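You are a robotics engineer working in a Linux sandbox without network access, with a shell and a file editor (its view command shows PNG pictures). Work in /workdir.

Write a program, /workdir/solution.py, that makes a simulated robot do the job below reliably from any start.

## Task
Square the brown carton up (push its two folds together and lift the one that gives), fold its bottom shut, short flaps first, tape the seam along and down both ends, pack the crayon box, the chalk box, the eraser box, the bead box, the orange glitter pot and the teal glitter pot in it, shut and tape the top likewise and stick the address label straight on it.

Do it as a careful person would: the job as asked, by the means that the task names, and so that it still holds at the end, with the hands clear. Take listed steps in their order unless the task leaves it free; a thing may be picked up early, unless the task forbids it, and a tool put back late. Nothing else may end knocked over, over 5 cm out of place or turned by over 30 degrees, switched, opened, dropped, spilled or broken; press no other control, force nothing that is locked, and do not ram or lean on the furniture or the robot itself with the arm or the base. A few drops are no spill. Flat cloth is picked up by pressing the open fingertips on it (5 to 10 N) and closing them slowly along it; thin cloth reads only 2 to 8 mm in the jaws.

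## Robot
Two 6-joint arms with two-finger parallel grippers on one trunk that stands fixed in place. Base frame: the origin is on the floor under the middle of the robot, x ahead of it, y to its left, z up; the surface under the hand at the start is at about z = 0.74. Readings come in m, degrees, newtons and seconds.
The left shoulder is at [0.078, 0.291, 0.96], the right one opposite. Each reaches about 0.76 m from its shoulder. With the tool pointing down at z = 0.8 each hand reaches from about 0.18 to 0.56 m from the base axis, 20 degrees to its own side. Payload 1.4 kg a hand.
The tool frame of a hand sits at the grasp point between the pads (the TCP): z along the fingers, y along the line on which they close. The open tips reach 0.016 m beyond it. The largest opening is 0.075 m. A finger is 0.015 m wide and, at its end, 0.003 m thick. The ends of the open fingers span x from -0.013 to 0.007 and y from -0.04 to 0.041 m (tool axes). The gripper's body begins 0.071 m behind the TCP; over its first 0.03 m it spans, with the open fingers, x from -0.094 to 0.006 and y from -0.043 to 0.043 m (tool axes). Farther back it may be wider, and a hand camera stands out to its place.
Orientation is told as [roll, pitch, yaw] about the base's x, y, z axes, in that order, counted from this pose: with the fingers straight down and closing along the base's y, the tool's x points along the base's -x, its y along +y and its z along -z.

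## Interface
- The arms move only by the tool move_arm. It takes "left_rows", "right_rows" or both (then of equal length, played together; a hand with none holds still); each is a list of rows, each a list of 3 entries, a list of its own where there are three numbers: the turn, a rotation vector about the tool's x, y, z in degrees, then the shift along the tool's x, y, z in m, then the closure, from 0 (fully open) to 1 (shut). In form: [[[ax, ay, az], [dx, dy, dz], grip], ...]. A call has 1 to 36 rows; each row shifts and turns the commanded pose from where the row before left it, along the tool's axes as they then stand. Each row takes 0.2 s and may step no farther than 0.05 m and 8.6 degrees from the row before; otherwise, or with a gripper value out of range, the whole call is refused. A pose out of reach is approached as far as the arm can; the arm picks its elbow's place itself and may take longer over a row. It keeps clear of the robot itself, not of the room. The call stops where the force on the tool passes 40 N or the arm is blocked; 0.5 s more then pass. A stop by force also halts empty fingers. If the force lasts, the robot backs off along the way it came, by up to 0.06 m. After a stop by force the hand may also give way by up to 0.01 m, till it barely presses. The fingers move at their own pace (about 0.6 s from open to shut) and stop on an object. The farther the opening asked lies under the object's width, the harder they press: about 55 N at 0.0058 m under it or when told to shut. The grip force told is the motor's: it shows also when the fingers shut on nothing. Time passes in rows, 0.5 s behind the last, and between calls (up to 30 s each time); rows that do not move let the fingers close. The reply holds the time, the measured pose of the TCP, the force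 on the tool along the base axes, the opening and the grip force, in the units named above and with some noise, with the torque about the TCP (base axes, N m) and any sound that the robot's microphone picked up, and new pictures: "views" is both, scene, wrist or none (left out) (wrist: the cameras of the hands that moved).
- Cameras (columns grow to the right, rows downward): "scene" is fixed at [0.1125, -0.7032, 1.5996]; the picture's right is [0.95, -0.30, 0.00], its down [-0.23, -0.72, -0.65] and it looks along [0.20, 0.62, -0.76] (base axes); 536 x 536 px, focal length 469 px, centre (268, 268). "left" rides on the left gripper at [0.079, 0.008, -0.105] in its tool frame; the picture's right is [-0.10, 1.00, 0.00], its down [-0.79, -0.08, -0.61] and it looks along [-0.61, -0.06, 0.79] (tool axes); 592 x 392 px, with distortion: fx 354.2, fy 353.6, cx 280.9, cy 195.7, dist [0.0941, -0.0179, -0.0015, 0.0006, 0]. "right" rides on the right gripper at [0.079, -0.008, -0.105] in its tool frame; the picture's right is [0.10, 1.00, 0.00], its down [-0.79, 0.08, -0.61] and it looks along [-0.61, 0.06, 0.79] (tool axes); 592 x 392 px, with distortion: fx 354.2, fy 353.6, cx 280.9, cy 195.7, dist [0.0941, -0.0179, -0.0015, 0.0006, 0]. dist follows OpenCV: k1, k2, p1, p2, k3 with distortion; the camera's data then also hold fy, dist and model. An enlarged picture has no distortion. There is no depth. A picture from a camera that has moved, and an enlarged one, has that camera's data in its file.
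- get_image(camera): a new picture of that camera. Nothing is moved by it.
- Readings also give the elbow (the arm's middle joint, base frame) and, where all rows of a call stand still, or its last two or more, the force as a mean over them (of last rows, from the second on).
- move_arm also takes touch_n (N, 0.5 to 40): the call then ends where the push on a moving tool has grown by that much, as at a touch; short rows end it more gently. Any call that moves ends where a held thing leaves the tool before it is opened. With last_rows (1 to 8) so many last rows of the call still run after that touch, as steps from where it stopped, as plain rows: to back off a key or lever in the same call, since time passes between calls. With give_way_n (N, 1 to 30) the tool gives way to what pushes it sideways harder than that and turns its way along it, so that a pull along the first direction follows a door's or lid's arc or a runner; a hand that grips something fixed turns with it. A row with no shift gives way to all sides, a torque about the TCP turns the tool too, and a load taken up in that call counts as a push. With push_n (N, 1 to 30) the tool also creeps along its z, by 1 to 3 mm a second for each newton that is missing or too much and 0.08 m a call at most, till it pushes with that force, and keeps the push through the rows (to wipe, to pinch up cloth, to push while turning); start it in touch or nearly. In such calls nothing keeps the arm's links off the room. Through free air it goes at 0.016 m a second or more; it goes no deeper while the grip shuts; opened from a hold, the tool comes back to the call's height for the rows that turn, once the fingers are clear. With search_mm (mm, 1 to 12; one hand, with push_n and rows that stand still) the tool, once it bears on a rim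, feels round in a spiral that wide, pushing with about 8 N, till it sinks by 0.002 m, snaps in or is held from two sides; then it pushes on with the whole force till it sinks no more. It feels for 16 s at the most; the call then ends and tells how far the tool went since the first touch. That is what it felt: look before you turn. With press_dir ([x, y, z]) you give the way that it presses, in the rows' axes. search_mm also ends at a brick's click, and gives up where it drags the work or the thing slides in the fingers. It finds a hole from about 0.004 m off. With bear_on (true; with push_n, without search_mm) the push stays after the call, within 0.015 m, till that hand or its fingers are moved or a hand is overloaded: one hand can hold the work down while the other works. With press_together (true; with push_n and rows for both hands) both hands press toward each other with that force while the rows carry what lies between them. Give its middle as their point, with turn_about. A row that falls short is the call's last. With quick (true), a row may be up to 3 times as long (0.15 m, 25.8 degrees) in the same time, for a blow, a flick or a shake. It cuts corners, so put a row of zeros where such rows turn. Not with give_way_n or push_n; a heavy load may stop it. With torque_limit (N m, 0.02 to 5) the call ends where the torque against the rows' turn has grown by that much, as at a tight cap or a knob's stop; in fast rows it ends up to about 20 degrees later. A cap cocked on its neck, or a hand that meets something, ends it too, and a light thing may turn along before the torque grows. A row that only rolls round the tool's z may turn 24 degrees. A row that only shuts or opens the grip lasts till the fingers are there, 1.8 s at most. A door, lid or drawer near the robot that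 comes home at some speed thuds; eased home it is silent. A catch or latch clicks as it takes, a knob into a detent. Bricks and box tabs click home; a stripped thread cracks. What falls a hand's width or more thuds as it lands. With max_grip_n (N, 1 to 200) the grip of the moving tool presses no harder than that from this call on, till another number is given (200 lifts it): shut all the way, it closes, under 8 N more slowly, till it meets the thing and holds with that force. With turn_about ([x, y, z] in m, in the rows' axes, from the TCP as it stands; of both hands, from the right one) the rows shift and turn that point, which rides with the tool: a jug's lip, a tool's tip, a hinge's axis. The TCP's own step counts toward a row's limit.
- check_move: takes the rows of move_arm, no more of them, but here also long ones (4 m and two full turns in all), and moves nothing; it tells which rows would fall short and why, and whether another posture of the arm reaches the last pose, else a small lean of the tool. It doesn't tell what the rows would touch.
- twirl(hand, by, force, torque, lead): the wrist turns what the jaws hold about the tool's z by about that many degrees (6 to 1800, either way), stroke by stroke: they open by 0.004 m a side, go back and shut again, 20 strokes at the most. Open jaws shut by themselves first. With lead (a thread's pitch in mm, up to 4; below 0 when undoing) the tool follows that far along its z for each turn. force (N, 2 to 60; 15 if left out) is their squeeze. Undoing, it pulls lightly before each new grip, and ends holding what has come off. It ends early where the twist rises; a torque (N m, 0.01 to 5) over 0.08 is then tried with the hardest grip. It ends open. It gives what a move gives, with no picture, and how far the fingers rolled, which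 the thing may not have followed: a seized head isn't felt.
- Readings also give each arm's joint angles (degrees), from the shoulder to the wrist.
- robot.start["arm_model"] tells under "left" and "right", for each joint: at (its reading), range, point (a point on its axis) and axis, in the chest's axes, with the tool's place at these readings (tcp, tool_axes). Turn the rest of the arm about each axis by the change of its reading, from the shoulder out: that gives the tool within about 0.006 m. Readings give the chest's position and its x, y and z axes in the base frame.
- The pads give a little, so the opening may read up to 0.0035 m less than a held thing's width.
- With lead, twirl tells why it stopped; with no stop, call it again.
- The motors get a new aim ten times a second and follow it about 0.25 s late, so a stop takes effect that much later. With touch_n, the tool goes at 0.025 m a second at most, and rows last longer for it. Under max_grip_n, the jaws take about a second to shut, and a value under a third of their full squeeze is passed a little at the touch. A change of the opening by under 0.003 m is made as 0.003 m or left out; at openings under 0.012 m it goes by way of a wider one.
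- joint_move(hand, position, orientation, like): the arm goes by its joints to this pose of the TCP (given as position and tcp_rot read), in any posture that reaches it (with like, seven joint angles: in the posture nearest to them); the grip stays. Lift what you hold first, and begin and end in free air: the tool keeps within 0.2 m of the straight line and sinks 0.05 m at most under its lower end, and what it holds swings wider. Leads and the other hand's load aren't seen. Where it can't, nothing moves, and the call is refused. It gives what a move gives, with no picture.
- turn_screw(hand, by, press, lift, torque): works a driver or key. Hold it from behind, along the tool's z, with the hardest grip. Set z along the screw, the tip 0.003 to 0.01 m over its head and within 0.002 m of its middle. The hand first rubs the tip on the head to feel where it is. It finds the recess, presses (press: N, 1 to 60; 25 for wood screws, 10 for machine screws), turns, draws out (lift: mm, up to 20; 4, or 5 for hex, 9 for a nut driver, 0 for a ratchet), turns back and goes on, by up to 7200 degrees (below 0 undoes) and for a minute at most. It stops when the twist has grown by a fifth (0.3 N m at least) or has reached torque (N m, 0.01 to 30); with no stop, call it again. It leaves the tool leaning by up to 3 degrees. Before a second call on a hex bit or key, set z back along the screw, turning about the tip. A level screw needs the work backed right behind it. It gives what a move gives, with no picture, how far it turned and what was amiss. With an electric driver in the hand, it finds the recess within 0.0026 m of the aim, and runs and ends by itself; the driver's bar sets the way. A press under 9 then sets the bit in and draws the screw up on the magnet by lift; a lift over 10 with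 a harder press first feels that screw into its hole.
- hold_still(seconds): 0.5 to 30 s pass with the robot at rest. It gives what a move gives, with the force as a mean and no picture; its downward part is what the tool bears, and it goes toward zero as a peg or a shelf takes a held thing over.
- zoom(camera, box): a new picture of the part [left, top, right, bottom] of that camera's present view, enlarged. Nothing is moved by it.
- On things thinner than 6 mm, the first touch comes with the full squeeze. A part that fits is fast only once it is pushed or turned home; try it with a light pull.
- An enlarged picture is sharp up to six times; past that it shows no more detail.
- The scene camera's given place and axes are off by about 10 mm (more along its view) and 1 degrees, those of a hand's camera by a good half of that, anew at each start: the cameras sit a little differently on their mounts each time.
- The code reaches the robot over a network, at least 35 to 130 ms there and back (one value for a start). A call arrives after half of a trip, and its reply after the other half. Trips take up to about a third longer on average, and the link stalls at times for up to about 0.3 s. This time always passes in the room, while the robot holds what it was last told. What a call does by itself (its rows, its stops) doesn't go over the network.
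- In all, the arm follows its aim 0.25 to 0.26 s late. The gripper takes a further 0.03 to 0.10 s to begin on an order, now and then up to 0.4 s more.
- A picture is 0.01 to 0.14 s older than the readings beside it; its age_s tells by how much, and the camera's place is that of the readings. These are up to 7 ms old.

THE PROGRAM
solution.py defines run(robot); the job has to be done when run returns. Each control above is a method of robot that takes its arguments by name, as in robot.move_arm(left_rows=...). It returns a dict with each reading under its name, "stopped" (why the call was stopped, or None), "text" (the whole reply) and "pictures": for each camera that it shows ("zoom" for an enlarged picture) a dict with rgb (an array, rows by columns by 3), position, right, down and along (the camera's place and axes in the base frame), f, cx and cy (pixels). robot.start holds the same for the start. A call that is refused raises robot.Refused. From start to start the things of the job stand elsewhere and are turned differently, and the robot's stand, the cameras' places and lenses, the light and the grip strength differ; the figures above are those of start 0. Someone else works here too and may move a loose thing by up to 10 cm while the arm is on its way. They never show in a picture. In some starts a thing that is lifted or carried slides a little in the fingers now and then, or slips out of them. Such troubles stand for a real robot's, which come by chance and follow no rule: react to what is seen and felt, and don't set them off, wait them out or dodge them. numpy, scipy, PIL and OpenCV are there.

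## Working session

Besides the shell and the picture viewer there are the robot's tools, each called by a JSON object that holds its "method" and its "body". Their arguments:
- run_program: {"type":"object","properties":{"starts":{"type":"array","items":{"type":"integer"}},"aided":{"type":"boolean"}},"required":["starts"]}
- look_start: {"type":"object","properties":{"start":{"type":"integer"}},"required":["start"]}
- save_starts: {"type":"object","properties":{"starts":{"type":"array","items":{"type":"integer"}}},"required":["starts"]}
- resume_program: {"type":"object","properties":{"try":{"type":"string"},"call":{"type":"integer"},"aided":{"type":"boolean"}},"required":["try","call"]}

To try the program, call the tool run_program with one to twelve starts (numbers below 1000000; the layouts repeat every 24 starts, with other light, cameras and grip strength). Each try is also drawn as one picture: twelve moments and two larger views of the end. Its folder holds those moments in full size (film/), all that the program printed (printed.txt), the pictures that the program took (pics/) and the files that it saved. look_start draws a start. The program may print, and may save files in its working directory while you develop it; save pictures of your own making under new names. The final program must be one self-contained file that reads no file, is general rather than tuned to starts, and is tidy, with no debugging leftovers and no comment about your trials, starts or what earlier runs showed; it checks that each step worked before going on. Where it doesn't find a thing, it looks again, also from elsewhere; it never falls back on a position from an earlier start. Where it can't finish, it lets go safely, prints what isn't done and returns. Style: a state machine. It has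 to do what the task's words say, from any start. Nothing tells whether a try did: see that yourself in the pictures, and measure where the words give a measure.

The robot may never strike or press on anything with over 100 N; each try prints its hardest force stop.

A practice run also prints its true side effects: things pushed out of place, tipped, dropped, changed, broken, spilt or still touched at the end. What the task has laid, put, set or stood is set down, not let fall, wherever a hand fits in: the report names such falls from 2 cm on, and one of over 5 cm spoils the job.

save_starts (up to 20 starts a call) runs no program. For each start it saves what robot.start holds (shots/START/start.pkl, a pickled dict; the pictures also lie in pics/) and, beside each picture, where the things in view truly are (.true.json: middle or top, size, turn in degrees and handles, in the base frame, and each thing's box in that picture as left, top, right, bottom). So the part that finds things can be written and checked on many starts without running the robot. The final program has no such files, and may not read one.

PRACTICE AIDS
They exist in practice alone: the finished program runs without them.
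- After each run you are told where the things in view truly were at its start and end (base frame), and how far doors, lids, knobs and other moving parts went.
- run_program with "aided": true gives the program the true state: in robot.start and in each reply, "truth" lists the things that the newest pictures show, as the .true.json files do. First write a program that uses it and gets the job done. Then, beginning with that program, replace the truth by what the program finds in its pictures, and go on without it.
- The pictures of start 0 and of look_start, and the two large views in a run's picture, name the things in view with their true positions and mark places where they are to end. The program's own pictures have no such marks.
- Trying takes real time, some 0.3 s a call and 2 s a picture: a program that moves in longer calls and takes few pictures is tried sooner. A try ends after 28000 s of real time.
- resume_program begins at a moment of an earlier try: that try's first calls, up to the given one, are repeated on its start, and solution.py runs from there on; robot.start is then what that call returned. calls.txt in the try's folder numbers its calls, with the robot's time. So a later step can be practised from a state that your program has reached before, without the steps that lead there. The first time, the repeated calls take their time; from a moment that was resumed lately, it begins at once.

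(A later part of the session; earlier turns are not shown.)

{"method": "resume_program", "body": {"try": "148_start228", "call": 90, "aided": true}}

```text
start 228: the program ran to its end; ended at 195 s after 36 calls; force stops 0; side effects: none; picture: runs/156_start228/film.png
truly, at the start (base frame, m): brown carton middle [0.397, 0.204, 0.742], turned -90.0 degrees; crayon box middle [0.587, 0.189, 0.75], turned 38.0 degrees; brown carton inside top [0.357, 0.204, 0.818], turned -90.0 degrees; chalk box middle [0.353, 0.5, 0.752], turned 122.0 degrees; eraser box middle [0.683, 0.383, 0.754], turned 34.0 degrees; bead box middle [0.46, 0.548, 0.755], turned -141.0 degrees; orange glitter pot middle [0.454, 0.361, 0.761], turned 73.0 degrees; teal glitter pot middle [0.462, 0.461, 0.761], turned 142.0 degrees; address label middle [0.425, -0.325, 0.815], turned -90.0 degrees; brown carton back bottom flap middle [0.314, 0.054, 0.751], turned to 0.0 degrees (shut 90.0, open 0.0); brown carton back wall middle [0.398, 0.054, 0.751], turned to 178.0 degrees (shut 90.0, open 0.0); brown carton left bottom flap middle [0.317, 0.234, 0.748], turned to 0.0 degrees (shut 90.0, open 0.0); brown carton front bottom flap middle [0.313, 0.204, 0.742], turned to 0.0 degrees (shut 90.0, open 0.0); brown carton back top flap middle [0.482, 0.055, 0.751], turned to 0.0 degrees (shut 90.0, open 0.0); brown carton left wall middle [0.397, 0.234, 0.748], turned to 2.0 degrees (shut 90.0, open 0.0); brown carton left top flap middle [0.476, 0.235, 0.748], turned to 0.0 degrees (shut 90.0, open 0.0)
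truly, at the end (base frame, m): crayon box middle [0.587, 0.189, 0.75], turned 38.0 degrees; brown carton inside top [0.357, 0.204, 0.818], turned -90.0 degrees; chalk box middle [0.353, 0.5, 0.752], turned 122.0 degrees; eraser box middle [0.683, 0.383, 0.754], turned 34.0 degrees; bead box middle [0.46, 0.548, 0.755], turned -141.0 degrees; orange glitter pot middle [0.454, 0.361, 0.761], turned 73.0 degrees; teal glitter pot middle [0.462, 0.461, 0.761], turned 142.0 degrees; address label middle [0.425, -0.325, 0.815], turned -90.0 degrees; brown carton left bottom flap middle [0.317, 0.234, 0.748], turned to 0.0 degrees (shut 90.0, open 0.0); brown carton left wall middle [0.397, 0.234, 0.748], turned to 2.0 degrees (shut 90.0, open 0.0); brown carton front bottom flap middle [0.313, 0.204, 0.742], turned to 0.0 degrees (shut 90.0, open 0.0)
truly, parts that move: brown carton back bottom flap turns from 90 (shut) to 0 (open) degrees: 0 at the start, 0 to 0 on the way, 0 at the end; brown carton back wall turns from 90 (shut) to 0 (open) degrees: 178 at the start, 178 to 178 on the way, 178 at the end; brown carton left bottom flap turns from 90 (shut) to 0 (open) degrees: 0 at the start, 0 to 0 on the way, 0 at the end; brown carton front bottom flap turns from 90 (shut) to 0 (open) degrees: 0 at the start, 0 to 0 on the way, 0 at the end; brown carton back top flap turns from 90 (shut) to 0 (open) degrees: 0 at the start, 0 to 0 on the way, 0 at the end; brown carton left wall turns from 90 (shut) to 0 (open) degrees: 2 at the start, 2 to 2 on the way, 2 at the end; brown carton left top flap turns from 90 (shut) to 0 (open) degrees: 0 at the start, 0 to 0 on the way, 0 at the end; brown carton right wall turns from 90 (shut) to 0 (open) degrees: 2 at the start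, 2 to 2 on the way, 2 at the end
state make_room todo 11
```

```bash
cd /workdir; head -60 runs/156_start228/log.txt | cut -c1-200
```

```text
  gun grip 0 0.1 (7) (7)
   #92 gun (466,-187) 2 o0.91 c1.62 s0.60 err (2,-1) 0
#99 t138 gun r (412,-206,745) e(1,0,1) r(0,0,0) f(1,0,-8) w22 F6 L(16,9,-14)
edge [ 0.597 -0.107  0.796] 44.99999999994761 13.203221905112486
== shift_gun #104 t158 wall 27
   #108 gun (538,-116) 30 o0.39 c0.60 s1.00 err (-37,-38) -18 old tilt 90
   #108 gun (596,-95) 47 o0.94 c1.16 s1.00 err (21,-17) -1 old tilt 90
  gun grip 4 0.0 (-15) (23)
   #111 gun (602,-91) 48 o0.92 c1.43 s0.97 err (27,-13) 0 tilt 90
#116 t172 gun r (552,-114,780) e(10,1,9) r(0,-2,0) f(1,1,-8) w34 F11 L(33,11,4)
  gun rest [ 0.6   -0.465  0.74 ] -85 42 -2 40
   #125 gun (600,-474) -82 o0.47 c0.85 s0.46 err (1,-10) 0
== make_room #126 t195 wall 64
end #126 t195 wall 64 ['square the carton up', 'fold the bottom shut and tape it', 'pack the crayon box', 'pack the chalk box', 'pack the eraser box', 'pack the bead box', 'pack the orange glitter pot
```

```bash
cd /workdir
bash dev/b.sh dev/y1.py
```

```text
(no output)
```

{"method": "run_program", "body": {"starts": [240,242,245,246,247,252,254,255,258,260,262,263], "aided": true}}

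```text
start 240: the program ran to its end; ended at 1897 s after 1015 calls; force stops 1, the hardest at 40 N; side effects: none; picture: runs/157_start240/film.png
truly, at the start (base frame, m): brown carton middle [0.328, -0.046, 0.742], turned 14.0 degrees; crayon box middle [0.272, 0.198, 0.75], turned -115.0 degrees; brown carton inside top [0.337, -0.084, 0.818], turned 14.0 degrees; chalk box middle [0.277, 0.436, 0.752], turned -82.0 degrees; eraser box middle [0.384, 0.414, 0.754], turned -60.0 degrees; bead box middle [0.553, 0.399, 0.755], turned 106.0 degrees; orange glitter pot middle [0.448, 0.275, 0.761], turned -117.0 degrees; teal glitter pot middle [0.443, 0.186, 0.761], turned -160.0 degrees; address label middle [0.406, -0.489, 0.815], turned -103.0 degrees; brown carton left wall middle [0.298, -0.053, 0.748], turned to 2.0 degrees (shut 90.0, open 0.0); brown carton left bottom flap middle [0.318, -0.13, 0.748], turned to 0.0 degrees (shut 90.0, open 0.0); brown carton front bottom flap middle [0.348, -0.127, 0.742], turned to 0.0 degrees (shut 90.0, open 0.0); brown carton left top flap middle [0.279, 0.024, 0.748], turned to 0.0 degrees (shut 90.0, open 0.0); brown carton front top flap middle [0.307, 0.036, 0.742], turned to 0.0 degrees (shut 90.0, open 0.0); red tape gun middle [0.344, -0.275, 0.769], turned 9.0 degrees; brown carton back wall middle [0.473, -0.009, 0.751], turned to 178.0 degrees (shut 90.0, open 0.0)
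truly, at the end (base frame, m): brown carton middle [0.469, 0.024, 0.787], turned -171.0 degrees; brown carton inside top [0.457, 0.1, 0.748], turned -171.0 degrees; address label middle [0.461, 0.074, 0.835], turned -82.0 degrees; label feeder middle [0.431, -0.495, 0.777], turned -103.0 degrees
truly, parts that move: brown carton left wall turns from 90 (shut) to 0 (open) degrees: 2 at the start, 2 to 129.5 on the way, 90.2 at the end; brown carton left bottom flap turns from 90 (shut) to 0 (open) degrees: 0 at the start, -0.3 to 113.6 on the way, 89.7 at the end; brown carton front bottom flap turns from 90 (shut) to 0 (open) degrees: 0 at the start, -1.6 to 90.3 on the way, 90 at the end; brown carton left top flap turns from 90 (shut) to 0 (open) degrees: 0 at the start, -3.7 to 110.5 on the way, 89.9 at the end; brown carton front top flap turns from 90 (shut) to 0 (open) degrees: 0 at the start, -10.1 to 90.3 on the way, 90.1 at the end; brown carton back wall turns from 90 (shut) to 0 (open) degrees: 178 at the start, 50.5 to 178 on the way, 89.8 at the end; brown carton back top flap turns from 90 (shut) to 0 (open) degrees: 0 at the start, 0 to 90.3 on the way, 90.2 at the end; brown carton right top flap turns from 90 (shut) to 0 (open) degrees: -0 at the start, -0.1 to 105.8 on the way, 89.9 at the end
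square: stopped in row 10 (left hand): the force on the tool passed its limit at 40 N (the readings are from
state None todo 0

start 242: the program ran to its end; ended at 1635 s after 878 calls; force stops 1, the hardest at 40 N; side effects: none; picture: runs/157_start242/film.png
truly, at the start (base frame, m): brown carton middle [0.333, 0.212, 0.742], turned -61.0 degrees; crayon box middle [0.295, 0.417, 0.75], turned -59.0 degrees; brown carton inside top [0.299, 0.193, 0.818], turned -61.0 degrees; chalk box middle [0.506, 0.414, 0.752], turned 155.0 degrees; eraser box middle [0.546, 0.533, 0.754], turned 162.0 degrees; bead box middle [0.392, 0.407, 0.755], turned -84.0 degrees; orange glitter pot middle [0.451, 0.524, 0.761], turned 104.0 degrees; teal glitter pot middle [0.529, 0.222, 0.761], turned -93.0 degrees; address label middle [0.281, -0.347, 0.815], turned -81.0 degrees; brown carton back bottom flap middle [0.332, 0.04, 0.751], turned to 0.0 degrees (shut 90.0, open 0.0); brown carton back wall middle [0.405, 0.08, 0.751], turned to 178.0 degrees (shut 90.0, open 0.0); brown carton front bottom flap middle [0.26, 0.172, 0.742], turned to 0.0 degrees (shut 90.0, open 0.0); brown carton left top flap middle [0.389, 0.277, 0.748], turned to 0.0 degrees (shut 90.0, open 0.0); brown carton left wall middle [0.319, 0.238, 0.748], turned to 2.0 degrees (shut 90.0, open 0.0); brown carton left bottom flap middle [0.249, 0.2, 0.748], turned to 0.0 degrees (shut 90.0, open 0.0); brown carton front top flap middle [0.407, 0.252, 0.742], turned to 0.0 degrees (shut 90.0, open 0.0)
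truly, at the end (base frame, m): brown carton middle [0.451, -0.134, 0.787], turned 148.0 degrees; crayon box middle [0.515, -0.108, 0.757], turned -35.0 degrees; brown carton inside top [0.492, -0.069, 0.748], turned 148.0 degrees; chalk box middle [0.555, -0.066, 0.759], turned 149.0 degrees; eraser box middle [0.531, -0.126, 0.781], turned 152.0 degrees; bead box middle [0.563, -0.075, 0.786], turned 157.0 degrees; address label middle [0.281, -0.347, 0.815], turned -81.0 degrees; brown carton back wall middle [0.532, -0.003, 0.787], turned to 90.4 degrees (shut 90.0, open 0.0); brown carton back top flap middle [0.516, -0.028, 0.857], turned to 51.0 degrees (shut 90.0, open 0.0); brown carton front top flap middle [0.452, -0.133, 0.871], turned to 0.9 degrees (shut 90.0, open 0.0); brown carton front bottom flap middle [0.471, -0.102, 0.742], turned to 90.0 degrees (shut 90.0, open 0.0); brown carton back bottom flap middle [0.512, -0.035, 0.742], turned to 90.0 degrees (shut 90.0, open 0.0); brown carton right top flap middle [0.433, -0.032, 0.831], turned to 87.3 degrees (shut 90.0, open 0.0); brown carton right bottom flap middle [0.433, -0.032, 0.745], turned to 89.7 degrees (shut 90.0, open 0.0); brown carton right wall middle [0.401, -0.012, 0.787], turned to 89.6 degrees (shut 90.0, open 0.0); brown carton left top flap middle [0.55, -0.105, 0.831], turned to 86.8 degrees (shut 90.0, open 0.0)
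truly, parts that move: brown carton back bottom flap turns from 90 (shut) to 0 (open) degrees: 0 at the start, -5.1 to 90.3 on the way, 90 at the end; brown carton back wall turns from 90 (shut) to 0 (open) degrees: 178 at the start, 51.4 to 178 on the way, 90.4 at the end; brown carton front bottom flap turns from 90 (shut) to 0 (open) degrees: 0 at the start, -1.4 to 90.3 on the way, 90 at the end; brown carton left top flap turns from 90 (shut) to 0 (open) degrees: 0 at the start, -4.5 to 106 on the way, 86.8 at the end; brown carton left wall turns from 90 (shut) to 0 (open) degrees: 2 at the start, 2 to 128.6 on the way, 89.6 at the end; brown carton left bottom flap turns from 90 (shut) to 0 (open) degrees: 0 at the start, -0.4 to 110.2 on the way, 89.7 at the end; brown carton front top flap turns from 90 (shut) to 0 (open) degrees: 0 at the start, -0.1 to 1.1 on the way, 0.9 at the end; brown carton back top flap turns from 90 (shut) to 0 (open) degrees: 0 at the start, -0.5 to 90.3 on the way, 51 at the end
pack: stopped in row 2 (left hand): the force on the tool passed its limit at 40 N (the readings are from 
fold: left hand out of reach, approached as far as the arm can: row 1 (row 1: the arm would meet the other
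letting go: right hand out of reach, approached as far as the arm can: row 1 (row 1: the arm would meet the othe
fold: left hand out of reach, approached as far as the arm can: row 1 (row 1: the arm would meet the other
letting go: right hand out of reach, approached as far as the arm can: row 1 (row 1: the arm would meet the othe
loop ('centre', 3)
state centre todo 3

start 245: the program ran to its end; ended at 2078 s after 1059 calls; force stops 0; side effects: none; picture: runs/157_start245/film.png
truly, at the start (base frame, m): brown carton middle [0.463, 0.15, 0.742], turned -110.0 degrees; crayon box middle [0.489, 0.375, 0.75], turned 166.0 degrees; brown carton inside top [0.425, 0.164, 0.818], turned -110.0 degrees; chalk box middle [0.501, 0.574, 0.752], turned 168.0 degrees; eraser box middle [0.637, 0.462, 0.754], turned 22.0 degrees; bead box middle [0.387, 0.498, 0.755], turned 129.0 degrees; orange glitter pot middle [0.613, 0.331, 0.761], turned 131.0 degrees; teal glitter pot middle [0.723, 0.272, 0.761], turned 57.0 degrees; address label middle [0.466, -0.358, 0.815], turned -74.0 degrees; brown carton back bottom flap middle [0.333, 0.038, 0.751], turned to 0.0 degrees (shut 90.0, open 0.0); brown carton back wall middle [0.412, 0.009, 0.751], turned to 178.0 degrees (shut 90.0, open 0.0); brown carton front bottom flap middle [0.384, 0.179, 0.742], turned to 0.0 degrees (shut 90.0, open 0.0); brown carton left bottom flap middle [0.398, 0.206, 0.748], turned to 0.0 degrees (shut 90.0, open 0.0); brown carton back top flap middle [0.491, -0.019, 0.751], turned to 0.0 degrees (shut 90.0, open 0.0); brown carton left wall middle [0.473, 0.179, 0.748], turned to 2.0 degrees (shut 90.0, open 0.0); brown carton front top flap middle [0.541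, 0.122, 0.742], turned to 0.0 degrees (shut 90.0, open 0.0)
truly, at the end (base frame, m): brown carton middle [0.501, -0.058, 0.787], turned -177.0 degrees; address label middle [0.499, -0.009, 0.835], turned -87.0 degrees
truly, parts that move: brown carton back bottom flap turns from 90 (shut) to 0 (open) degrees: 0 at the start, -4.7 to 90.3 on the way, 90 at the end; brown carton back wall turns from 90 (shut) to 0 (open) degrees: 178 at the start, 50.5 to 178 on the way, 91.5 at the end; brown carton front bottom flap turns from 90 (shut) to 0 (open) degrees: 0 at the start, -1.1 to 90.3 on the way, 90 at the end; brown carton left bottom flap turns from 90 (shut) to 0 (open) degrees: 0 at the start, 0 to 90 on the way, 89.7 at the end; brown carton back top flap turns from 90 (shut) to 0 (open) degrees: 0 at the start, -0.4 to 90.3 on the way, 90.2 at the end; brown carton left wall turns from 90 (shut) to 0 (open) degrees: 2 at the start, 2 to 129.5 on the way, 88.5 at the end; brown carton front top flap turns from 90 (shut) to 0 (open) degrees: 0 at the start, 0 to 90.3 on the way, 90.2 at the end; brown carton left top flap turns from 90 (shut) to 0 (open) degrees: 0 at the start, -3.6 to 110.5 on the way, 89.9 at the end
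tape: the carton has given way to the gun
state None todo 0

start 246: the program ran to its end; ended at 1713 s after 958 calls; force stops 0; side effects: none; picture: runs/157_start246/film.png
truly, at the start (base frame, m): brown carton middle [0.4, 0.12, 0.742], turned -90.0 degrees; crayon box middle [0.315, 0.31, 0.75], turned -4.0 degrees; brown carton inside top [0.36, 0.12, 0.818], turned -90.0 degrees; chalk box middle [0.52, 0.449, 0.752], turned -116.0 degrees; eraser box middle [0.616, 0.301, 0.754], turned 153.0 degrees; bead box middle [0.433, 0.464, 0.755], turned 103.0 degrees; orange glitter pot middle [0.578, 0.014, 0.761], turned -41.0 degrees; teal glitter pot middle [0.522, 0.315, 0.761], turned 156.0 degrees; address label middle [0.375, -0.375, 0.815], turned -90.0 degrees; brown carton back bottom flap middle [0.316, -0.03, 0.751], turned to 0.0 degrees (shut 90.0, open 0.0); brown carton back wall middle [0.4, -0.03, 0.751], turned to 178.0 degrees (shut 90.0, open 0.0); brown carton front bottom flap middle [0.316, 0.12, 0.742], turned to 0.0 degrees (shut 90.0, open 0.0); brown carton left bottom flap middle [0.32, 0.15, 0.748], turned to 0.0 degrees (shut 90.0, open 0.0); brown carton left wall middle [0.4, 0.15, 0.748], turned to 2.0 degrees (shut 90.0, open 0.0); brown carton back top flap middle [0.484, -0.03, 0.751], turned to 0.0 degrees (shut 90.0, open 0.0); brown carton front top flap middle [0.484, 0.12, 0.742], turned to 0.0 degrees (shut 90.0, open 0.0)
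truly, at the end (base frame, m): brown carton middle [0.504, 0.018, 0.787], turned 161.0 degrees; brown carton inside top [0.529, 0.09, 0.748], turned 161.0 degrees; address label middle [0.526, 0.062, 0.835], turned -109.0 degrees; label feeder middle [0.401, -0.375, 0.777], turned -90.0 degrees
truly, parts that move: brown carton back bottom flap turns from 90 (shut) to 0 (open) degrees: 0 at the start, -5.7 to 90.3 on the way, 90 at the end; brown carton back wall turns from 90 (shut) to 0 (open) degrees: 178 at the start, 51.3 to 178 on the way, 89.2 at the end; brown carton front bottom flap turns from 90 (shut) to 0 (open) degrees: 0 at the start, -2.7 to 90.3 on the way, 90 at the end; brown carton left bottom flap turns from 90 (shut) to 0 (open) degrees: 0 at the start, 0 to 106 on the way, 89.7 at the end; brown carton left wall turns from 90 (shut) to 0 (open) degrees: 2 at the start, 2 to 128.7 on the way, 90.8 at the end; brown carton back top flap turns from 90 (shut) to 0 (open) degrees: 0 at the start, -0.1 to 90.3 on the way, 90.2 at the end; brown carton front top flap turns from 90 (shut) to 0 (open) degrees: 0 at the start, 0 to 90.3 on the way, 90.1 at the end; brown carton left top flap turns from 90 (shut) to 0 (open) degrees: 0 at the start, -4.1 to 103 on the way, 89.8 at the end
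state None todo 0

start 247: the program ran to its end; ended at 1797 s after 1008 calls; force stops 1, the hardest at 82 N; side effects: none; picture: runs/157_start247/film.png
truly, at the start (base frame, m): brown carton middle [0.514, 0.111, 0.742], turned -87.0 degrees; crayon box middle [0.58, 0.316, 0.75], turned 96.0 degrees; brown carton inside top [0.475, 0.109, 0.819], turned -87.0 degrees; chalk box middle [0.539, 0.462, 0.752], turned -57.0 degrees; eraser box middle [0.657, 0.217, 0.754], turned -85.0 degrees; bead box middle [0.454, 0.309, 0.755], turned 95.0 degrees; orange glitter pot middle [0.365, 0.376, 0.761], turned -142.0 degrees; teal glitter pot middle [0.731, 0.396, 0.761], turned 64.0 degrees; address label middle [0.458, -0.418, 0.815], turned -70.0 degrees; brown carton back bottom flap middle [0.439, -0.043, 0.751], turned to 0.0 degrees (shut 90.0, open 0.0); brown carton right bottom flap middle [0.445, -0.073, 0.744], turned to -0.0 degrees (shut 90.0, open 0.0); brown carton front bottom flap middle [0.431, 0.106, 0.742], turned to 0.0 degrees (shut 90.0, open 0.0); brown carton left bottom flap middle [0.433, 0.137, 0.748], turned to 0.0 degrees (shut 90.0, open 0.0); brown carton back wall middle [0.523, -0.039, 0.751], turned to 178.0 degrees (shut 90.0, open 0.0); red tape gun middle [0.484, -0.213, 0.769], turned 9.0 degrees; brown carton left wall middle [0.513, 0.141, 0.748], turned to 2.0 degrees (shut 90.0, open 0.0)
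truly, at the end (base frame, m): brown carton middle [0.503, -0.059, 0.787], turned -172.0 degrees; address label middle [0.495, -0.014, 0.835], turned -82.0 degrees; label feeder middle [0.482, -0.41, 0.777], turned -71.0 degrees
truly, parts that move: brown carton back bottom flap turns from 90 (shut) to 0 (open) degrees: 0 at the start, -7.1 to 90.3 on the way, 90 at the end; brown carton right bottom flap turns from 90 (shut) to 0 (open) degrees: -0 at the start, -1.6 to 118 on the way, 89.7 at the end; brown carton front bottom flap turns from 90 (shut) to 0 (open) degrees: 0 at the start, -0.8 to 90.3 on the way, 90 at the end; brown carton left bottom flap turns from 90 (shut) to 0 (open) degrees: 0 at the start, -0.1 to 107.7 on the way, 89.7 at the end; brown carton back wall turns from 90 (shut) to 0 (open) degrees: 178 at the start, 49.6 to 178 on the way, 92.6 at the end; brown carton left wall turns from 90 (shut) to 0 (open) degrees: 2 at the start, 2 to 130.4 on the way, 87.4 at the end; brown carton left top flap turns from 90 (shut) to 0 (open) degrees: 0 at the start, -3.1 to 110.5 on the way, 89.9 at the end; brown carton front top flap turns from 90 (shut) to 0 (open) degrees: 0 at the start, 0 to 90.3 on the way, 90.1 at the end
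shift_gun: stopped in row 2 (right hand): the force on the tool passed its limit at 82 N (the readings are from
state None todo 0

start 252: the program ran to its end; ended at 2029 s after 1108 calls; force stops 1, the hardest at 40 N; side effects: none; picture: runs/157_start252/film.png
truly, at the start (base frame, m): brown carton middle [0.397, 0.204, 0.742], turned -90.0 degrees; crayon box middle [0.587, 0.189, 0.75], turned 38.0 degrees; brown carton inside top [0.357, 0.204, 0.818], turned -90.0 degrees; chalk box middle [0.353, 0.5, 0.752], turned 122.0 degrees; eraser box middle [0.683, 0.383, 0.754], turned 34.0 degrees; bead box middle [0.46, 0.548, 0.755], turned -141.0 degrees; orange glitter pot middle [0.454, 0.361, 0.761], turned 73.0 degrees; teal glitter pot middle [0.462, 0.461, 0.761], turned 142.0 degrees; address label middle [0.425, -0.325, 0.815], turned -90.0 degrees; brown carton back bottom flap middle [0.314, 0.054, 0.751], turned to 0.0 degrees (shut 90.0, open 0.0); brown carton left bottom flap middle [0.317, 0.234, 0.748], turned to 0.0 degrees (shut 90.0, open 0.0); brown carton back wall middle [0.398, 0.054, 0.751], turned to 178.0 degrees (shut 90.0, open 0.0); brown carton left wall middle [0.397, 0.234, 0.748], turned to 2.0 degrees (shut 90.0, open 0.0); brown carton front bottom flap middle [0.313, 0.204, 0.742], turned to 0.0 degrees (shut 90.0, open 0.0); brown carton left top flap middle [0.476, 0.235, 0.748], turned to 0.0 degrees (shut 90.0, open 0.0); brown carton back top flap middle [0.482, 0.055, 0.751], turned to 0.0 degrees (shut 90.0, open 0.0)
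truly, at the end (base frame, m): brown carton middle [0.49, -0.09, 0.787], turned 177.0 degrees; address label middle [0.486, -0.044, 0.835], turned -91.0 degrees
truly, parts that move: brown carton back bottom flap turns from 90 (shut) to 0 (open) degrees: 0 at the start, -5.1 to 90.3 on the way, 90 at the end; brown carton left bottom flap turns from 90 (shut) to 0 (open) degrees: 0 at the start, 0 to 106.4 on the way, 89.7 at the end; brown carton back wall turns from 90 (shut) to 0 (open) degrees: 178 at the start, 52.1 to 178 on the way, 92.5 at the end; brown carton left wall turns from 90 (shut) to 0 (open) degrees: 2 at the start, 2 to 127.9 on the way, 87.5 at the end; brown carton front bottom flap turns from 90 (shut) to 0 (open) degrees: 0 at the start, -1.5 to 90.3 on the way, 90 at the end; brown carton left top flap turns from 90 (shut) to 0 (open) degrees: 0 at the start, -2.2 to 106.1 on the way, 89.9 at the end; brown carton back top flap turns from 90 (shut) to 0 (open) degrees: 0 at the start, -0.1 to 90.3 on the way, 90.2 at the end; brown carton front top flap turns from 90 (shut) to 0 (open) degrees: 0 at the start, 0 to 90.3 on the way, 90.1 at the end
pack: the crayon box has slipped
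centre: stopped in row 4 (left hand): the force on the tool passed its limit at 40 N (the readings are from 
pack: stopped in row 1 (left hand): the held thing left the tool; the commanded pose is now the measured o
state None todo 0

start 254: the program ran to its end; ended at 1592 s after 869 calls; force stops 0; side effects: none; picture: runs/157_start254/film.png
truly, at the start (base frame, m): brown carton middle [0.458, 0.111, 0.742], turned -97.0 degrees; crayon box middle [0.397, 0.357, 0.75], turned -139.0 degrees; brown carton inside top [0.419, 0.116, 0.818], turned -97.0 degrees; chalk box middle [0.515, 0.395, 0.752], turned -133.0 degrees; eraser box middle [0.652, 0.281, 0.754], turned -88.0 degrees; bead box middle [0.668, 0.488, 0.755], turned 157.0 degrees; orange glitter pot middle [0.612, 0.379, 0.761], turned -89.0 degrees; teal glitter pot middle [0.458, 0.507, 0.761], turned 27.0 degrees; address label middle [0.58, -0.406, 0.815], turned -89.0 degrees; brown carton back bottom flap middle [0.357, -0.027, 0.751], turned to 0.0 degrees (shut 90.0, open 0.0); brown carton left bottom flap middle [0.383, 0.151, 0.748], turned to 0.0 degrees (shut 90.0, open 0.0); brown carton back wall middle [0.44, -0.037, 0.751], turned to 178.0 degrees (shut 90.0, open 0.0); brown carton front bottom flap middle [0.375, 0.122, 0.742], turned to 0.0 degrees (shut 90.0, open 0.0); brown carton left wall middle [0.462, 0.141, 0.748], turned to 2.0 degrees (shut 90.0, open 0.0); brown carton back top flap middle [0.523, -0.048, 0.751], turned to 0.0 degrees (shut 90.0, open 0.0); brown carton left top flap middle [0.541, 0.131, 0.748], turned to 0.0 degrees (shut 90.0, open 0.0)
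truly, at the end (base frame, m): brown carton middle [0.438, -0.127, 0.787], turned 143.0 degrees; crayon box middle [0.509, -0.12, 0.757], turned 144.0 degrees; brown carton inside top [0.484, -0.066, 0.748], turned 143.0 degrees; chalk box middle [0.538, -0.061, 0.759], turned 144.0 degrees; eraser box middle [0.514, -0.121, 0.781], turned -38.0 degrees; bead box middle [0.554, -0.072, 0.786], turned 150.0 degrees; address label middle [0.58, -0.406, 0.815], turned -89.0 degrees; brown carton back wall middle [0.526, -0.001, 0.787], turned to 92.1 degrees (shut 90.0, open 0.0); brown carton back bottom flap middle [0.503, -0.031, 0.742], turned to 90.0 degrees (shut 90.0, open 0.0); brown carton back top flap middle [0.508, -0.025, 0.857], turned to 51.2 degrees (shut 90.0, open 0.0); brown carton front top flap middle [0.438, -0.127, 0.871], turned to 0.6 degrees (shut 90.0, open 0.0); brown carton left top flap middle [0.536, -0.106, 0.832], turned to 85.4 degrees (shut 90.0, open 0.0); brown carton front bottom flap middle [0.461, -0.096, 0.742], turned to 90.0 degrees (shut 90.0, open 0.0); brown carton left bottom flap middle [0.536, -0.106, 0.745], turned to 89.7 degrees (shut 90.0, open 0.0); brown carton right top flap middle [0.428, -0.022, 0.83], turned to 88.6 degrees (shut 90.0, open 0.0); brown carton right wall middle [0.397, 0.0, 0.787], turned to 87.9 degrees (shut 90.0, open 0.0)
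truly, parts that move: brown carton back bottom flap turns from 90 (shut) to 0 (open) degrees: 0 at the start, -5.6 to 90.3 on the way, 90 at the end; brown carton left bottom flap turns from 90 (shut) to 0 (open) degrees: 0 at the start, 0 to 102.5 on the way, 89.7 at the end; brown carton back wall turns from 90 (shut) to 0 (open) degrees: 178 at the start, 51.4 to 178 on the way, 92.1 at the end; brown carton front bottom flap turns from 90 (shut) to 0 (open) degrees: 0 at the start, -1.1 to 90.3 on the way, 90 at the end; brown carton left wall turns from 90 (shut) to 0 (open) degrees: 2 at the start, 2 to 128.6 on the way, 87.9 at the end; brown carton back top flap turns from 90 (shut) to 0 (open) degrees: 0 at the start, 0 to 90.3 on the way, 51.2 at the end; brown carton left top flap turns from 90 (shut) to 0 (open) degrees: 0 at the start, -2.7 to 110.6 on the way, 85.4 at the end; brown carton front top flap turns from 90 (shut) to 0 (open) degrees: 0 at the start, 0 to 0.7 on the way, 0.6 at the end
fold: left hand out of reach, approached as far as the arm can: row 2 (row 2: the arm would meet the other
fold: left hand out of reach, approached as far as the arm can: row 1 (row 1: the arm would meet the other
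loop ('centre', 3)
state centre todo 3

start 255: the program ran to its end; ended at 1791 s after 963 calls; force stops 0; side effects: none; picture: runs/157_start255/film.png
truly, at the start (base frame, m): brown carton middle [0.486, 0.097, 0.742], turned -68.0 degrees; crayon box middle [0.431, 0.292, 0.75], turned 148.0 degrees; brown carton inside top [0.449, 0.082, 0.818], turned -68.0 degrees; chalk box middle [0.42, 0.403, 0.752], turned 29.0 degrees; eraser box middle [0.698, 0.063, 0.754], turned -58.0 degrees; bead box middle [0.679, 0.424, 0.755], turned -85.0 degrees; orange glitter pot middle [0.713, 0.181, 0.761], turned -163.0 degrees; teal glitter pot middle [0.614, 0.332, 0.761], turned 126.0 degrees; address label middle [0.467, -0.446, 0.815], turned -110.0 degrees; brown carton left bottom flap middle [0.401, 0.095, 0.748], turned to 0.0 degrees (shut 90.0, open 0.0); brown carton left wall middle [0.474, 0.125, 0.748], turned to 2.0 degrees (shut 90.0, open 0.0); brown carton front bottom flap middle [0.408, 0.065, 0.742], turned to 0.0 degrees (shut 90.0, open 0.0); brown carton back bottom flap middle [0.466, -0.073, 0.751], turned to 0.0 degrees (shut 90.0, open 0.0); brown carton right bottom flap middle [0.481, -0.1, 0.744], turned to -0.0 degrees (shut 90.0, open 0.0); brown carton left top flap middle [0.548, 0.155, 0.748], turned to 0.0 degrees (shut 90.0, open 0.0); brown carton front top flap middle [0.563, 0.129, 0.742], turned to 0.0 degrees (shut 90.0, open 0.0)
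truly, at the end (base frame, m): brown carton middle [0.517, -0.052, 0.787], turned -178.0 degrees; address label middle [0.517, -0.009, 0.835], turned -88.0 degrees; label feeder middle [0.492, -0.455, 0.777], turned -110.0 degrees
truly, parts that move: brown carton left bottom flap turns from 90 (shut) to 0 (open) degrees: 0 at the start, 0 to 112 on the way, 89.7 at the end; brown carton left wall turns from 90 (shut) to 0 (open) degrees: 2 at the start, 2 to 128.9 on the way, 87.4 at the end; brown carton front bottom flap turns from 90 (shut) to 0 (open) degrees: 0 at the start, -1.5 to 90.3 on the way, 90 at the end; brown carton back bottom flap turns from 90 (shut) to 0 (open) degrees: 0 at the start, -5.7 to 90.3 on the way, 90 at the end; brown carton right bottom flap turns from 90 (shut) to 0 (open) degrees: -0 at the start, -1.8 to 115.7 on the way, 89.7 at the end; brown carton left top flap turns from 90 (shut) to 0 (open) degrees: 0 at the start, -5.4 to 110.5 on the way, 89.9 at the end; brown carton front top flap turns from 90 (shut) to 0 (open) degrees: 0 at the start, 0 to 90.3 on the way, 90.2 at the end; brown carton back wall turns from 90 (shut) to 0 (open) degrees: 178 at the start, 51.1 to 178 on the way, 92.6 at the end
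state None todo 0

start 258: the program ran to its end; ended at 1929 s after 1063 calls; force stops 1, the hardest at 80 N; side effects: none; picture: runs/157_start258/film.png
truly, at the start (base frame, m): brown carton middle [0.464, 0.15, 0.742], turned -8.0 degrees; crayon box middle [0.468, 0.338, 0.75], turned -11.0 degrees; brown carton inside top [0.458, 0.111, 0.818], turned -8.0 degrees; chalk box middle [0.468, 0.459, 0.752], turned -4.0 degrees; eraser box middle [0.6, 0.408, 0.754], turned 75.0 degrees; bead box middle [0.555, 0.532, 0.755], turned -163.0 degrees; orange glitter pot middle [0.695, 0.482, 0.761], turned -119.0 degrees; teal glitter pot middle [0.341, 0.496, 0.761], turned -155.0 degrees; address label middle [0.447, -0.364, 0.815], turned -122.0 degrees; brown carton left bottom flap middle [0.423, 0.075, 0.748], turned to 0.0 degrees (shut 90.0, open 0.0); brown carton front bottom flap middle [0.452, 0.067, 0.742], turned to 0.0 degrees (shut 90.0, open 0.0); brown carton left wall middle [0.434, 0.154, 0.748], turned to 2.0 degrees (shut 90.0, open 0.0); brown carton left top flap middle [0.445, 0.234, 0.748], turned to 0.0 degrees (shut 90.0, open 0.0); brown carton front top flap middle [0.476, 0.233, 0.742], turned to 0.0 degrees (shut 90.0, open 0.0); brown carton back bottom flap middle [0.601, 0.046, 0.751], turned to 0.0 degrees (shut 90.0, open 0.0); brown carton back wall middle [0.612, 0.129, 0.751], turned to 178.0 degrees (shut 90.0, open 0.0)
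truly, at the end (base frame, m): brown carton middle [0.389, -0.098, 0.787], turned 175.0 degrees; brown carton inside top [0.396, -0.021, 0.748], turned 175.0 degrees; address label middle [0.39, -0.056, 0.835], turned -94.0 degrees; label feeder middle [0.469, -0.377, 0.777], turned -122.0 degrees
truly, parts that move: brown carton left bottom flap turns from 90 (shut) to 0 (open) degrees: 0 at the start, -0.1 to 108.9 on the way, 89.7 at the end; brown carton front bottom flap turns from 90 (shut) to 0 (open) degrees: 0 at the start, -0.8 to 90.3 on the way, 90 at the end; brown carton left wall turns from 90 (shut) to 0 (open) degrees: 2 at the start, 2 to 129.8 on the way, 87.4 at the end; brown carton left top flap turns from 90 (shut) to 0 (open) degrees: 0 at the start, -3.6 to 108.8 on the way, 89.9 at the end; brown carton front top flap turns from 90 (shut) to 0 (open) degrees: 0 at the start, 0 to 90.3 on the way, 90.1 at the end; brown carton back bottom flap turns from 90 (shut) to 0 (open) degrees: 0 at the start, -6.9 to 90.3 on the way, 90 at the end; brown carton back wall turns from 90 (shut) to 0 (open) degrees: 178 at the start, 50.2 to 178 on the way, 92.6 at the end; brown carton back top flap turns from 90 (shut) to 0 (open) degrees: 0 at the start, -0.4 to 90.3 on the way, 90.2 at the end
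return_gun: the tape gun does not lie where it was put
return_gun: stopped in row 2 (right hand): the force on the tool passed its limit at 80 N (the readings are from
state None todo 0

start 260: the program ran to its end; ended at 1712 s after 912 calls; force stops 0; side effects: none; picture: runs/157_start260/film.png
truly, at the start (base frame, m): brown carton middle [0.449, 0.183, 0.742], turned -94.0 degrees; crayon box middle [0.656, 0.129, 0.75], turned -149.0 degrees; brown carton inside top [0.41, 0.186, 0.818], turned -94.0 degrees; chalk box middle [0.447, 0.497, 0.752], turned 168.0 degrees; eraser box middle [0.711, 0.475, 0.754], turned 12.0 degrees; bead box middle [0.717, 0.337, 0.755], turned -44.0 degrees; orange glitter pot middle [0.597, 0.428, 0.761], turned 89.0 degrees; teal glitter pot middle [0.428, 0.37, 0.761], turned -137.0 degrees; address label middle [0.55, -0.353, 0.815], turned -74.0 degrees; brown carton back bottom flap middle [0.355, 0.039, 0.751], turned to 0.0 degrees (shut 90.0, open 0.0); brown carton back wall middle [0.439, 0.033, 0.751], turned to 178.0 degrees (shut 90.0, open 0.0); brown carton left bottom flap middle [0.372, 0.219, 0.748], turned to 0.0 degrees (shut 90.0, open 0.0); brown carton front bottom flap middle [0.366, 0.189, 0.742], turned to 0.0 degrees (shut 90.0, open 0.0); brown carton back top flap middle [0.522, 0.028, 0.751], turned to 0.0 degrees (shut 90.0, open 0.0); red tape gun middle [0.478, -0.164, 0.769], turned 2.0 degrees; brown carton left wall middle [0.451, 0.213, 0.748], turned to 2.0 degrees (shut 90.0, open 0.0)
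truly, at the end (base frame, m): brown carton middle [0.416, -0.012, 0.787], turned 137.0 degrees; brown carton inside top [0.468, 0.045, 0.748], turned 137.0 degrees; address label middle [0.453, 0.026, 0.835], turned 49.0 degrees
truly, parts that move: brown carton back bottom flap turns from 90 (shut) to 0 (open) degrees: 0 at the start, -5.1 to 90.3 on the way, 90 at the end; brown carton back wall turns from 90 (shut) to 0 (open) degrees: 178 at the start, 51.4 to 178 on the way, 92.4 at the end; brown carton left bottom flap turns from 90 (shut) to 0 (open) degrees: 0 at the start, 0 to 105.1 on the way, 89.7 at the end; brown carton front bottom flap turns from 90 (shut) to 0 (open) degrees: 0 at the start, -0.5 to 90.3 on the way, 90 at the end; brown carton back top flap turns from 90 (shut) to 0 (open) degrees: 0 at the start, -0.1 to 90.3 on the way, 90.2 at the end; brown carton left wall turns from 90 (shut) to 0 (open) degrees: 2 at the start, 2 to 128.6 on the way, 87.6 at the end; brown carton left top flap turns from 90 (shut) to 0 (open) degrees: 0 at the start, -4 to 108.6 on the way, 89.9 at the end; brown carton front top flap turns from 90 (shut) to 0 (open) degrees: 0 at the start, 0 to 90.3 on the way, 90.2 at the end
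state None todo 0

start 262: the program ran to its end; ended at 1967 s after 1136 calls; force stops 0; side effects: none; picture: runs/157_start262/film.png
truly, at the start (base frame, m): brown carton middle [0.411, 0.023, 0.742], turned -109.0 degrees; crayon box middle [0.459, 0.219, 0.75], turned 38.0 degrees; brown carton inside top [0.374, 0.036, 0.818], turned -109.0 degrees; chalk box middle [0.29, 0.252, 0.752], turned 98.0 degrees; eraser box middle [0.62, -0.012, 0.754], turned -28.0 degrees; bead box middle [0.423, 0.423, 0.755], turned -64.0 degrees; orange glitter pot middle [0.586, 0.153, 0.761], turned 126.0 degrees; teal glitter pot middle [0.464, 0.338, 0.761], turned -162.0 degrees; address label middle [0.481, -0.508, 0.815], turned -113.0 degrees; brown carton back bottom flap middle [0.284, -0.092, 0.751], turned to 0.0 degrees (shut 90.0, open 0.0); brown carton back wall middle [0.363, -0.119, 0.751], turned to 178.0 degrees (shut 90.0, open 0.0); brown carton left bottom flap middle [0.345, 0.077, 0.748], turned to 0.0 degrees (shut 90.0, open 0.0); brown carton back top flap middle [0.443, -0.145, 0.751], turned to 0.0 degrees (shut 90.0, open 0.0); brown carton front bottom flap middle [0.332, 0.05, 0.742], turned to 0.0 degrees (shut 90.0, open 0.0); brown carton left wall middle [0.421, 0.052, 0.748], turned to 2.0 degrees (shut 90.0, open 0.0); brown carton front top flap middle [0.491, -0.003, 0.742], turned to 0.0 degrees (shut 90.0, open 0.0)
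truly, at the end (base frame, m): brown carton middle [0.435, -0.123, 0.787], turned 143.0 degrees; address label middle [0.464, -0.083, 0.835], turned 53.0 degrees; label feeder middle [0.505, -0.518, 0.777], turned -113.0 degrees
truly, parts that move: brown carton back bottom flap turns from 90 (shut) to 0 (open) degrees: 0 at the start, -5.9 to 90.3 on the way, 90 at the end; brown carton back wall turns from 90 (shut) to 0 (open) degrees: 178 at the start, 51.5 to 178 on the way, 92.6 at the end; brown carton left bottom flap turns from 90 (shut) to 0 (open) degrees: 0 at the start, 0 to 107.7 on the way, 89.7 at the end; brown carton back top flap turns from 90 (shut) to 0 (open) degrees: 0 at the start, -0.2 to 90.3 on the way, 90.2 at the end; brown carton front bottom flap turns from 90 (shut) to 0 (open) degrees: 0 at the start, -0.9 to 90.3 on the way, 90 at the end; brown carton left wall turns from 90 (shut) to 0 (open) degrees: 2 at the start, 2 to 128.5 on the way, 87.4 at the end; brown carton front top flap turns from 90 (shut) to 0 (open) degrees: 0 at the start, -0.1 to 90.3 on the way, 90.2 at the end; brown carton left top flap turns from 90 (shut) to 0 (open) degrees: 0 at the start, -4.5 to 110.5 on the way, 89.9 at the end
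tape: the tape does not unwind
pack: the eraser box is not held
state None todo 0

start 263: the program ran to its end; ended at 1794 s after 990 calls; force stops 0; side effects: none; picture: runs/157_start263/film.png
truly, at the start (base frame, m): brown carton middle [0.396, 0.118, 0.742], turned -117.0 degrees; crayon box middle [0.343, 0.309, 0.75], turned -21.0 degrees; brown carton inside top [0.361, 0.137, 0.818], turned -117.0 degrees; chalk box middle [0.306, 0.458, 0.752], turned -102.0 degrees; eraser box middle [0.476, 0.301, 0.754], turned -12.0 degrees; bead box middle [0.549, 0.515, 0.755], turned -74.0 degrees; orange glitter pot middle [0.482, 0.408, 0.761], turned 38.0 degrees; teal glitter pot middle [0.68, 0.425, 0.761], turned -162.0 degrees; address label middle [0.438, -0.362, 0.815], turned -81.0 degrees; brown carton back bottom flap middle [0.253, 0.024, 0.751], turned to 0.0 degrees (shut 90.0, open 0.0); brown carton back wall middle [0.327, -0.015, 0.751], turned to 178.0 degrees (shut 90.0, open 0.0); brown carton back top flap middle [0.402, -0.053, 0.751], turned to 0.0 degrees (shut 90.0, open 0.0); brown carton front bottom flap middle [0.322, 0.157, 0.742], turned to 0.0 degrees (shut 90.0, open 0.0); brown carton left bottom flap middle [0.339, 0.182, 0.748], turned to 0.0 degrees (shut 90.0, open 0.0); brown carton left wall middle [0.41, 0.145, 0.748], turned to 2.0 degrees (shut 90.0, open 0.0); brown carton front top flap middle [0.471, 0.08, 0.742], turned to 0.0 degrees (shut 90.0, open 0.0)
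truly, at the end (base frame, m): brown carton middle [0.503, -0.084, 0.787], turned 171.0 degrees; address label middle [0.506, -0.033, 0.835], turned -97.0 degrees
truly, parts that move: brown carton back bottom flap turns from 90 (shut) to 0 (open) degrees: 0 at the start, -3.5 to 90.3 on the way, 90 at the end; brown carton back wall turns from 90 (shut) to 0 (open) degrees: 178 at the start, 51.3 to 178 on the way, 92.6 at the end; brown carton back top flap turns from 90 (shut) to 0 (open) degrees: 0 at the start, -0.1 to 90.3 on the way, 90.2 at the end; brown carton front bottom flap turns from 90 (shut) to 0 (open) degrees: 0 at the start, -1 to 90.3 on the way, 90 at the end; brown carton left bottom flap turns from 90 (shut) to 0 (open) degrees: 0 at the start, 0 to 107.8 on the way, 89.7 at the end; brown carton left wall turns from 90 (shut) to 0 (open) degrees: 2 at the start, 2 to 128.7 on the way, 87.4 at the end; brown carton front top flap turns from 90 (shut) to 0 (open) degrees: 0 at the start, 0 to 90.3 on the way, 90.1 at the end; brown carton left top flap turns from 90 (shut) to 0 (open) degrees: 0 at the start, -3.7 to 110.5 on the way, 89.9 at the end
state None todo 0
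```

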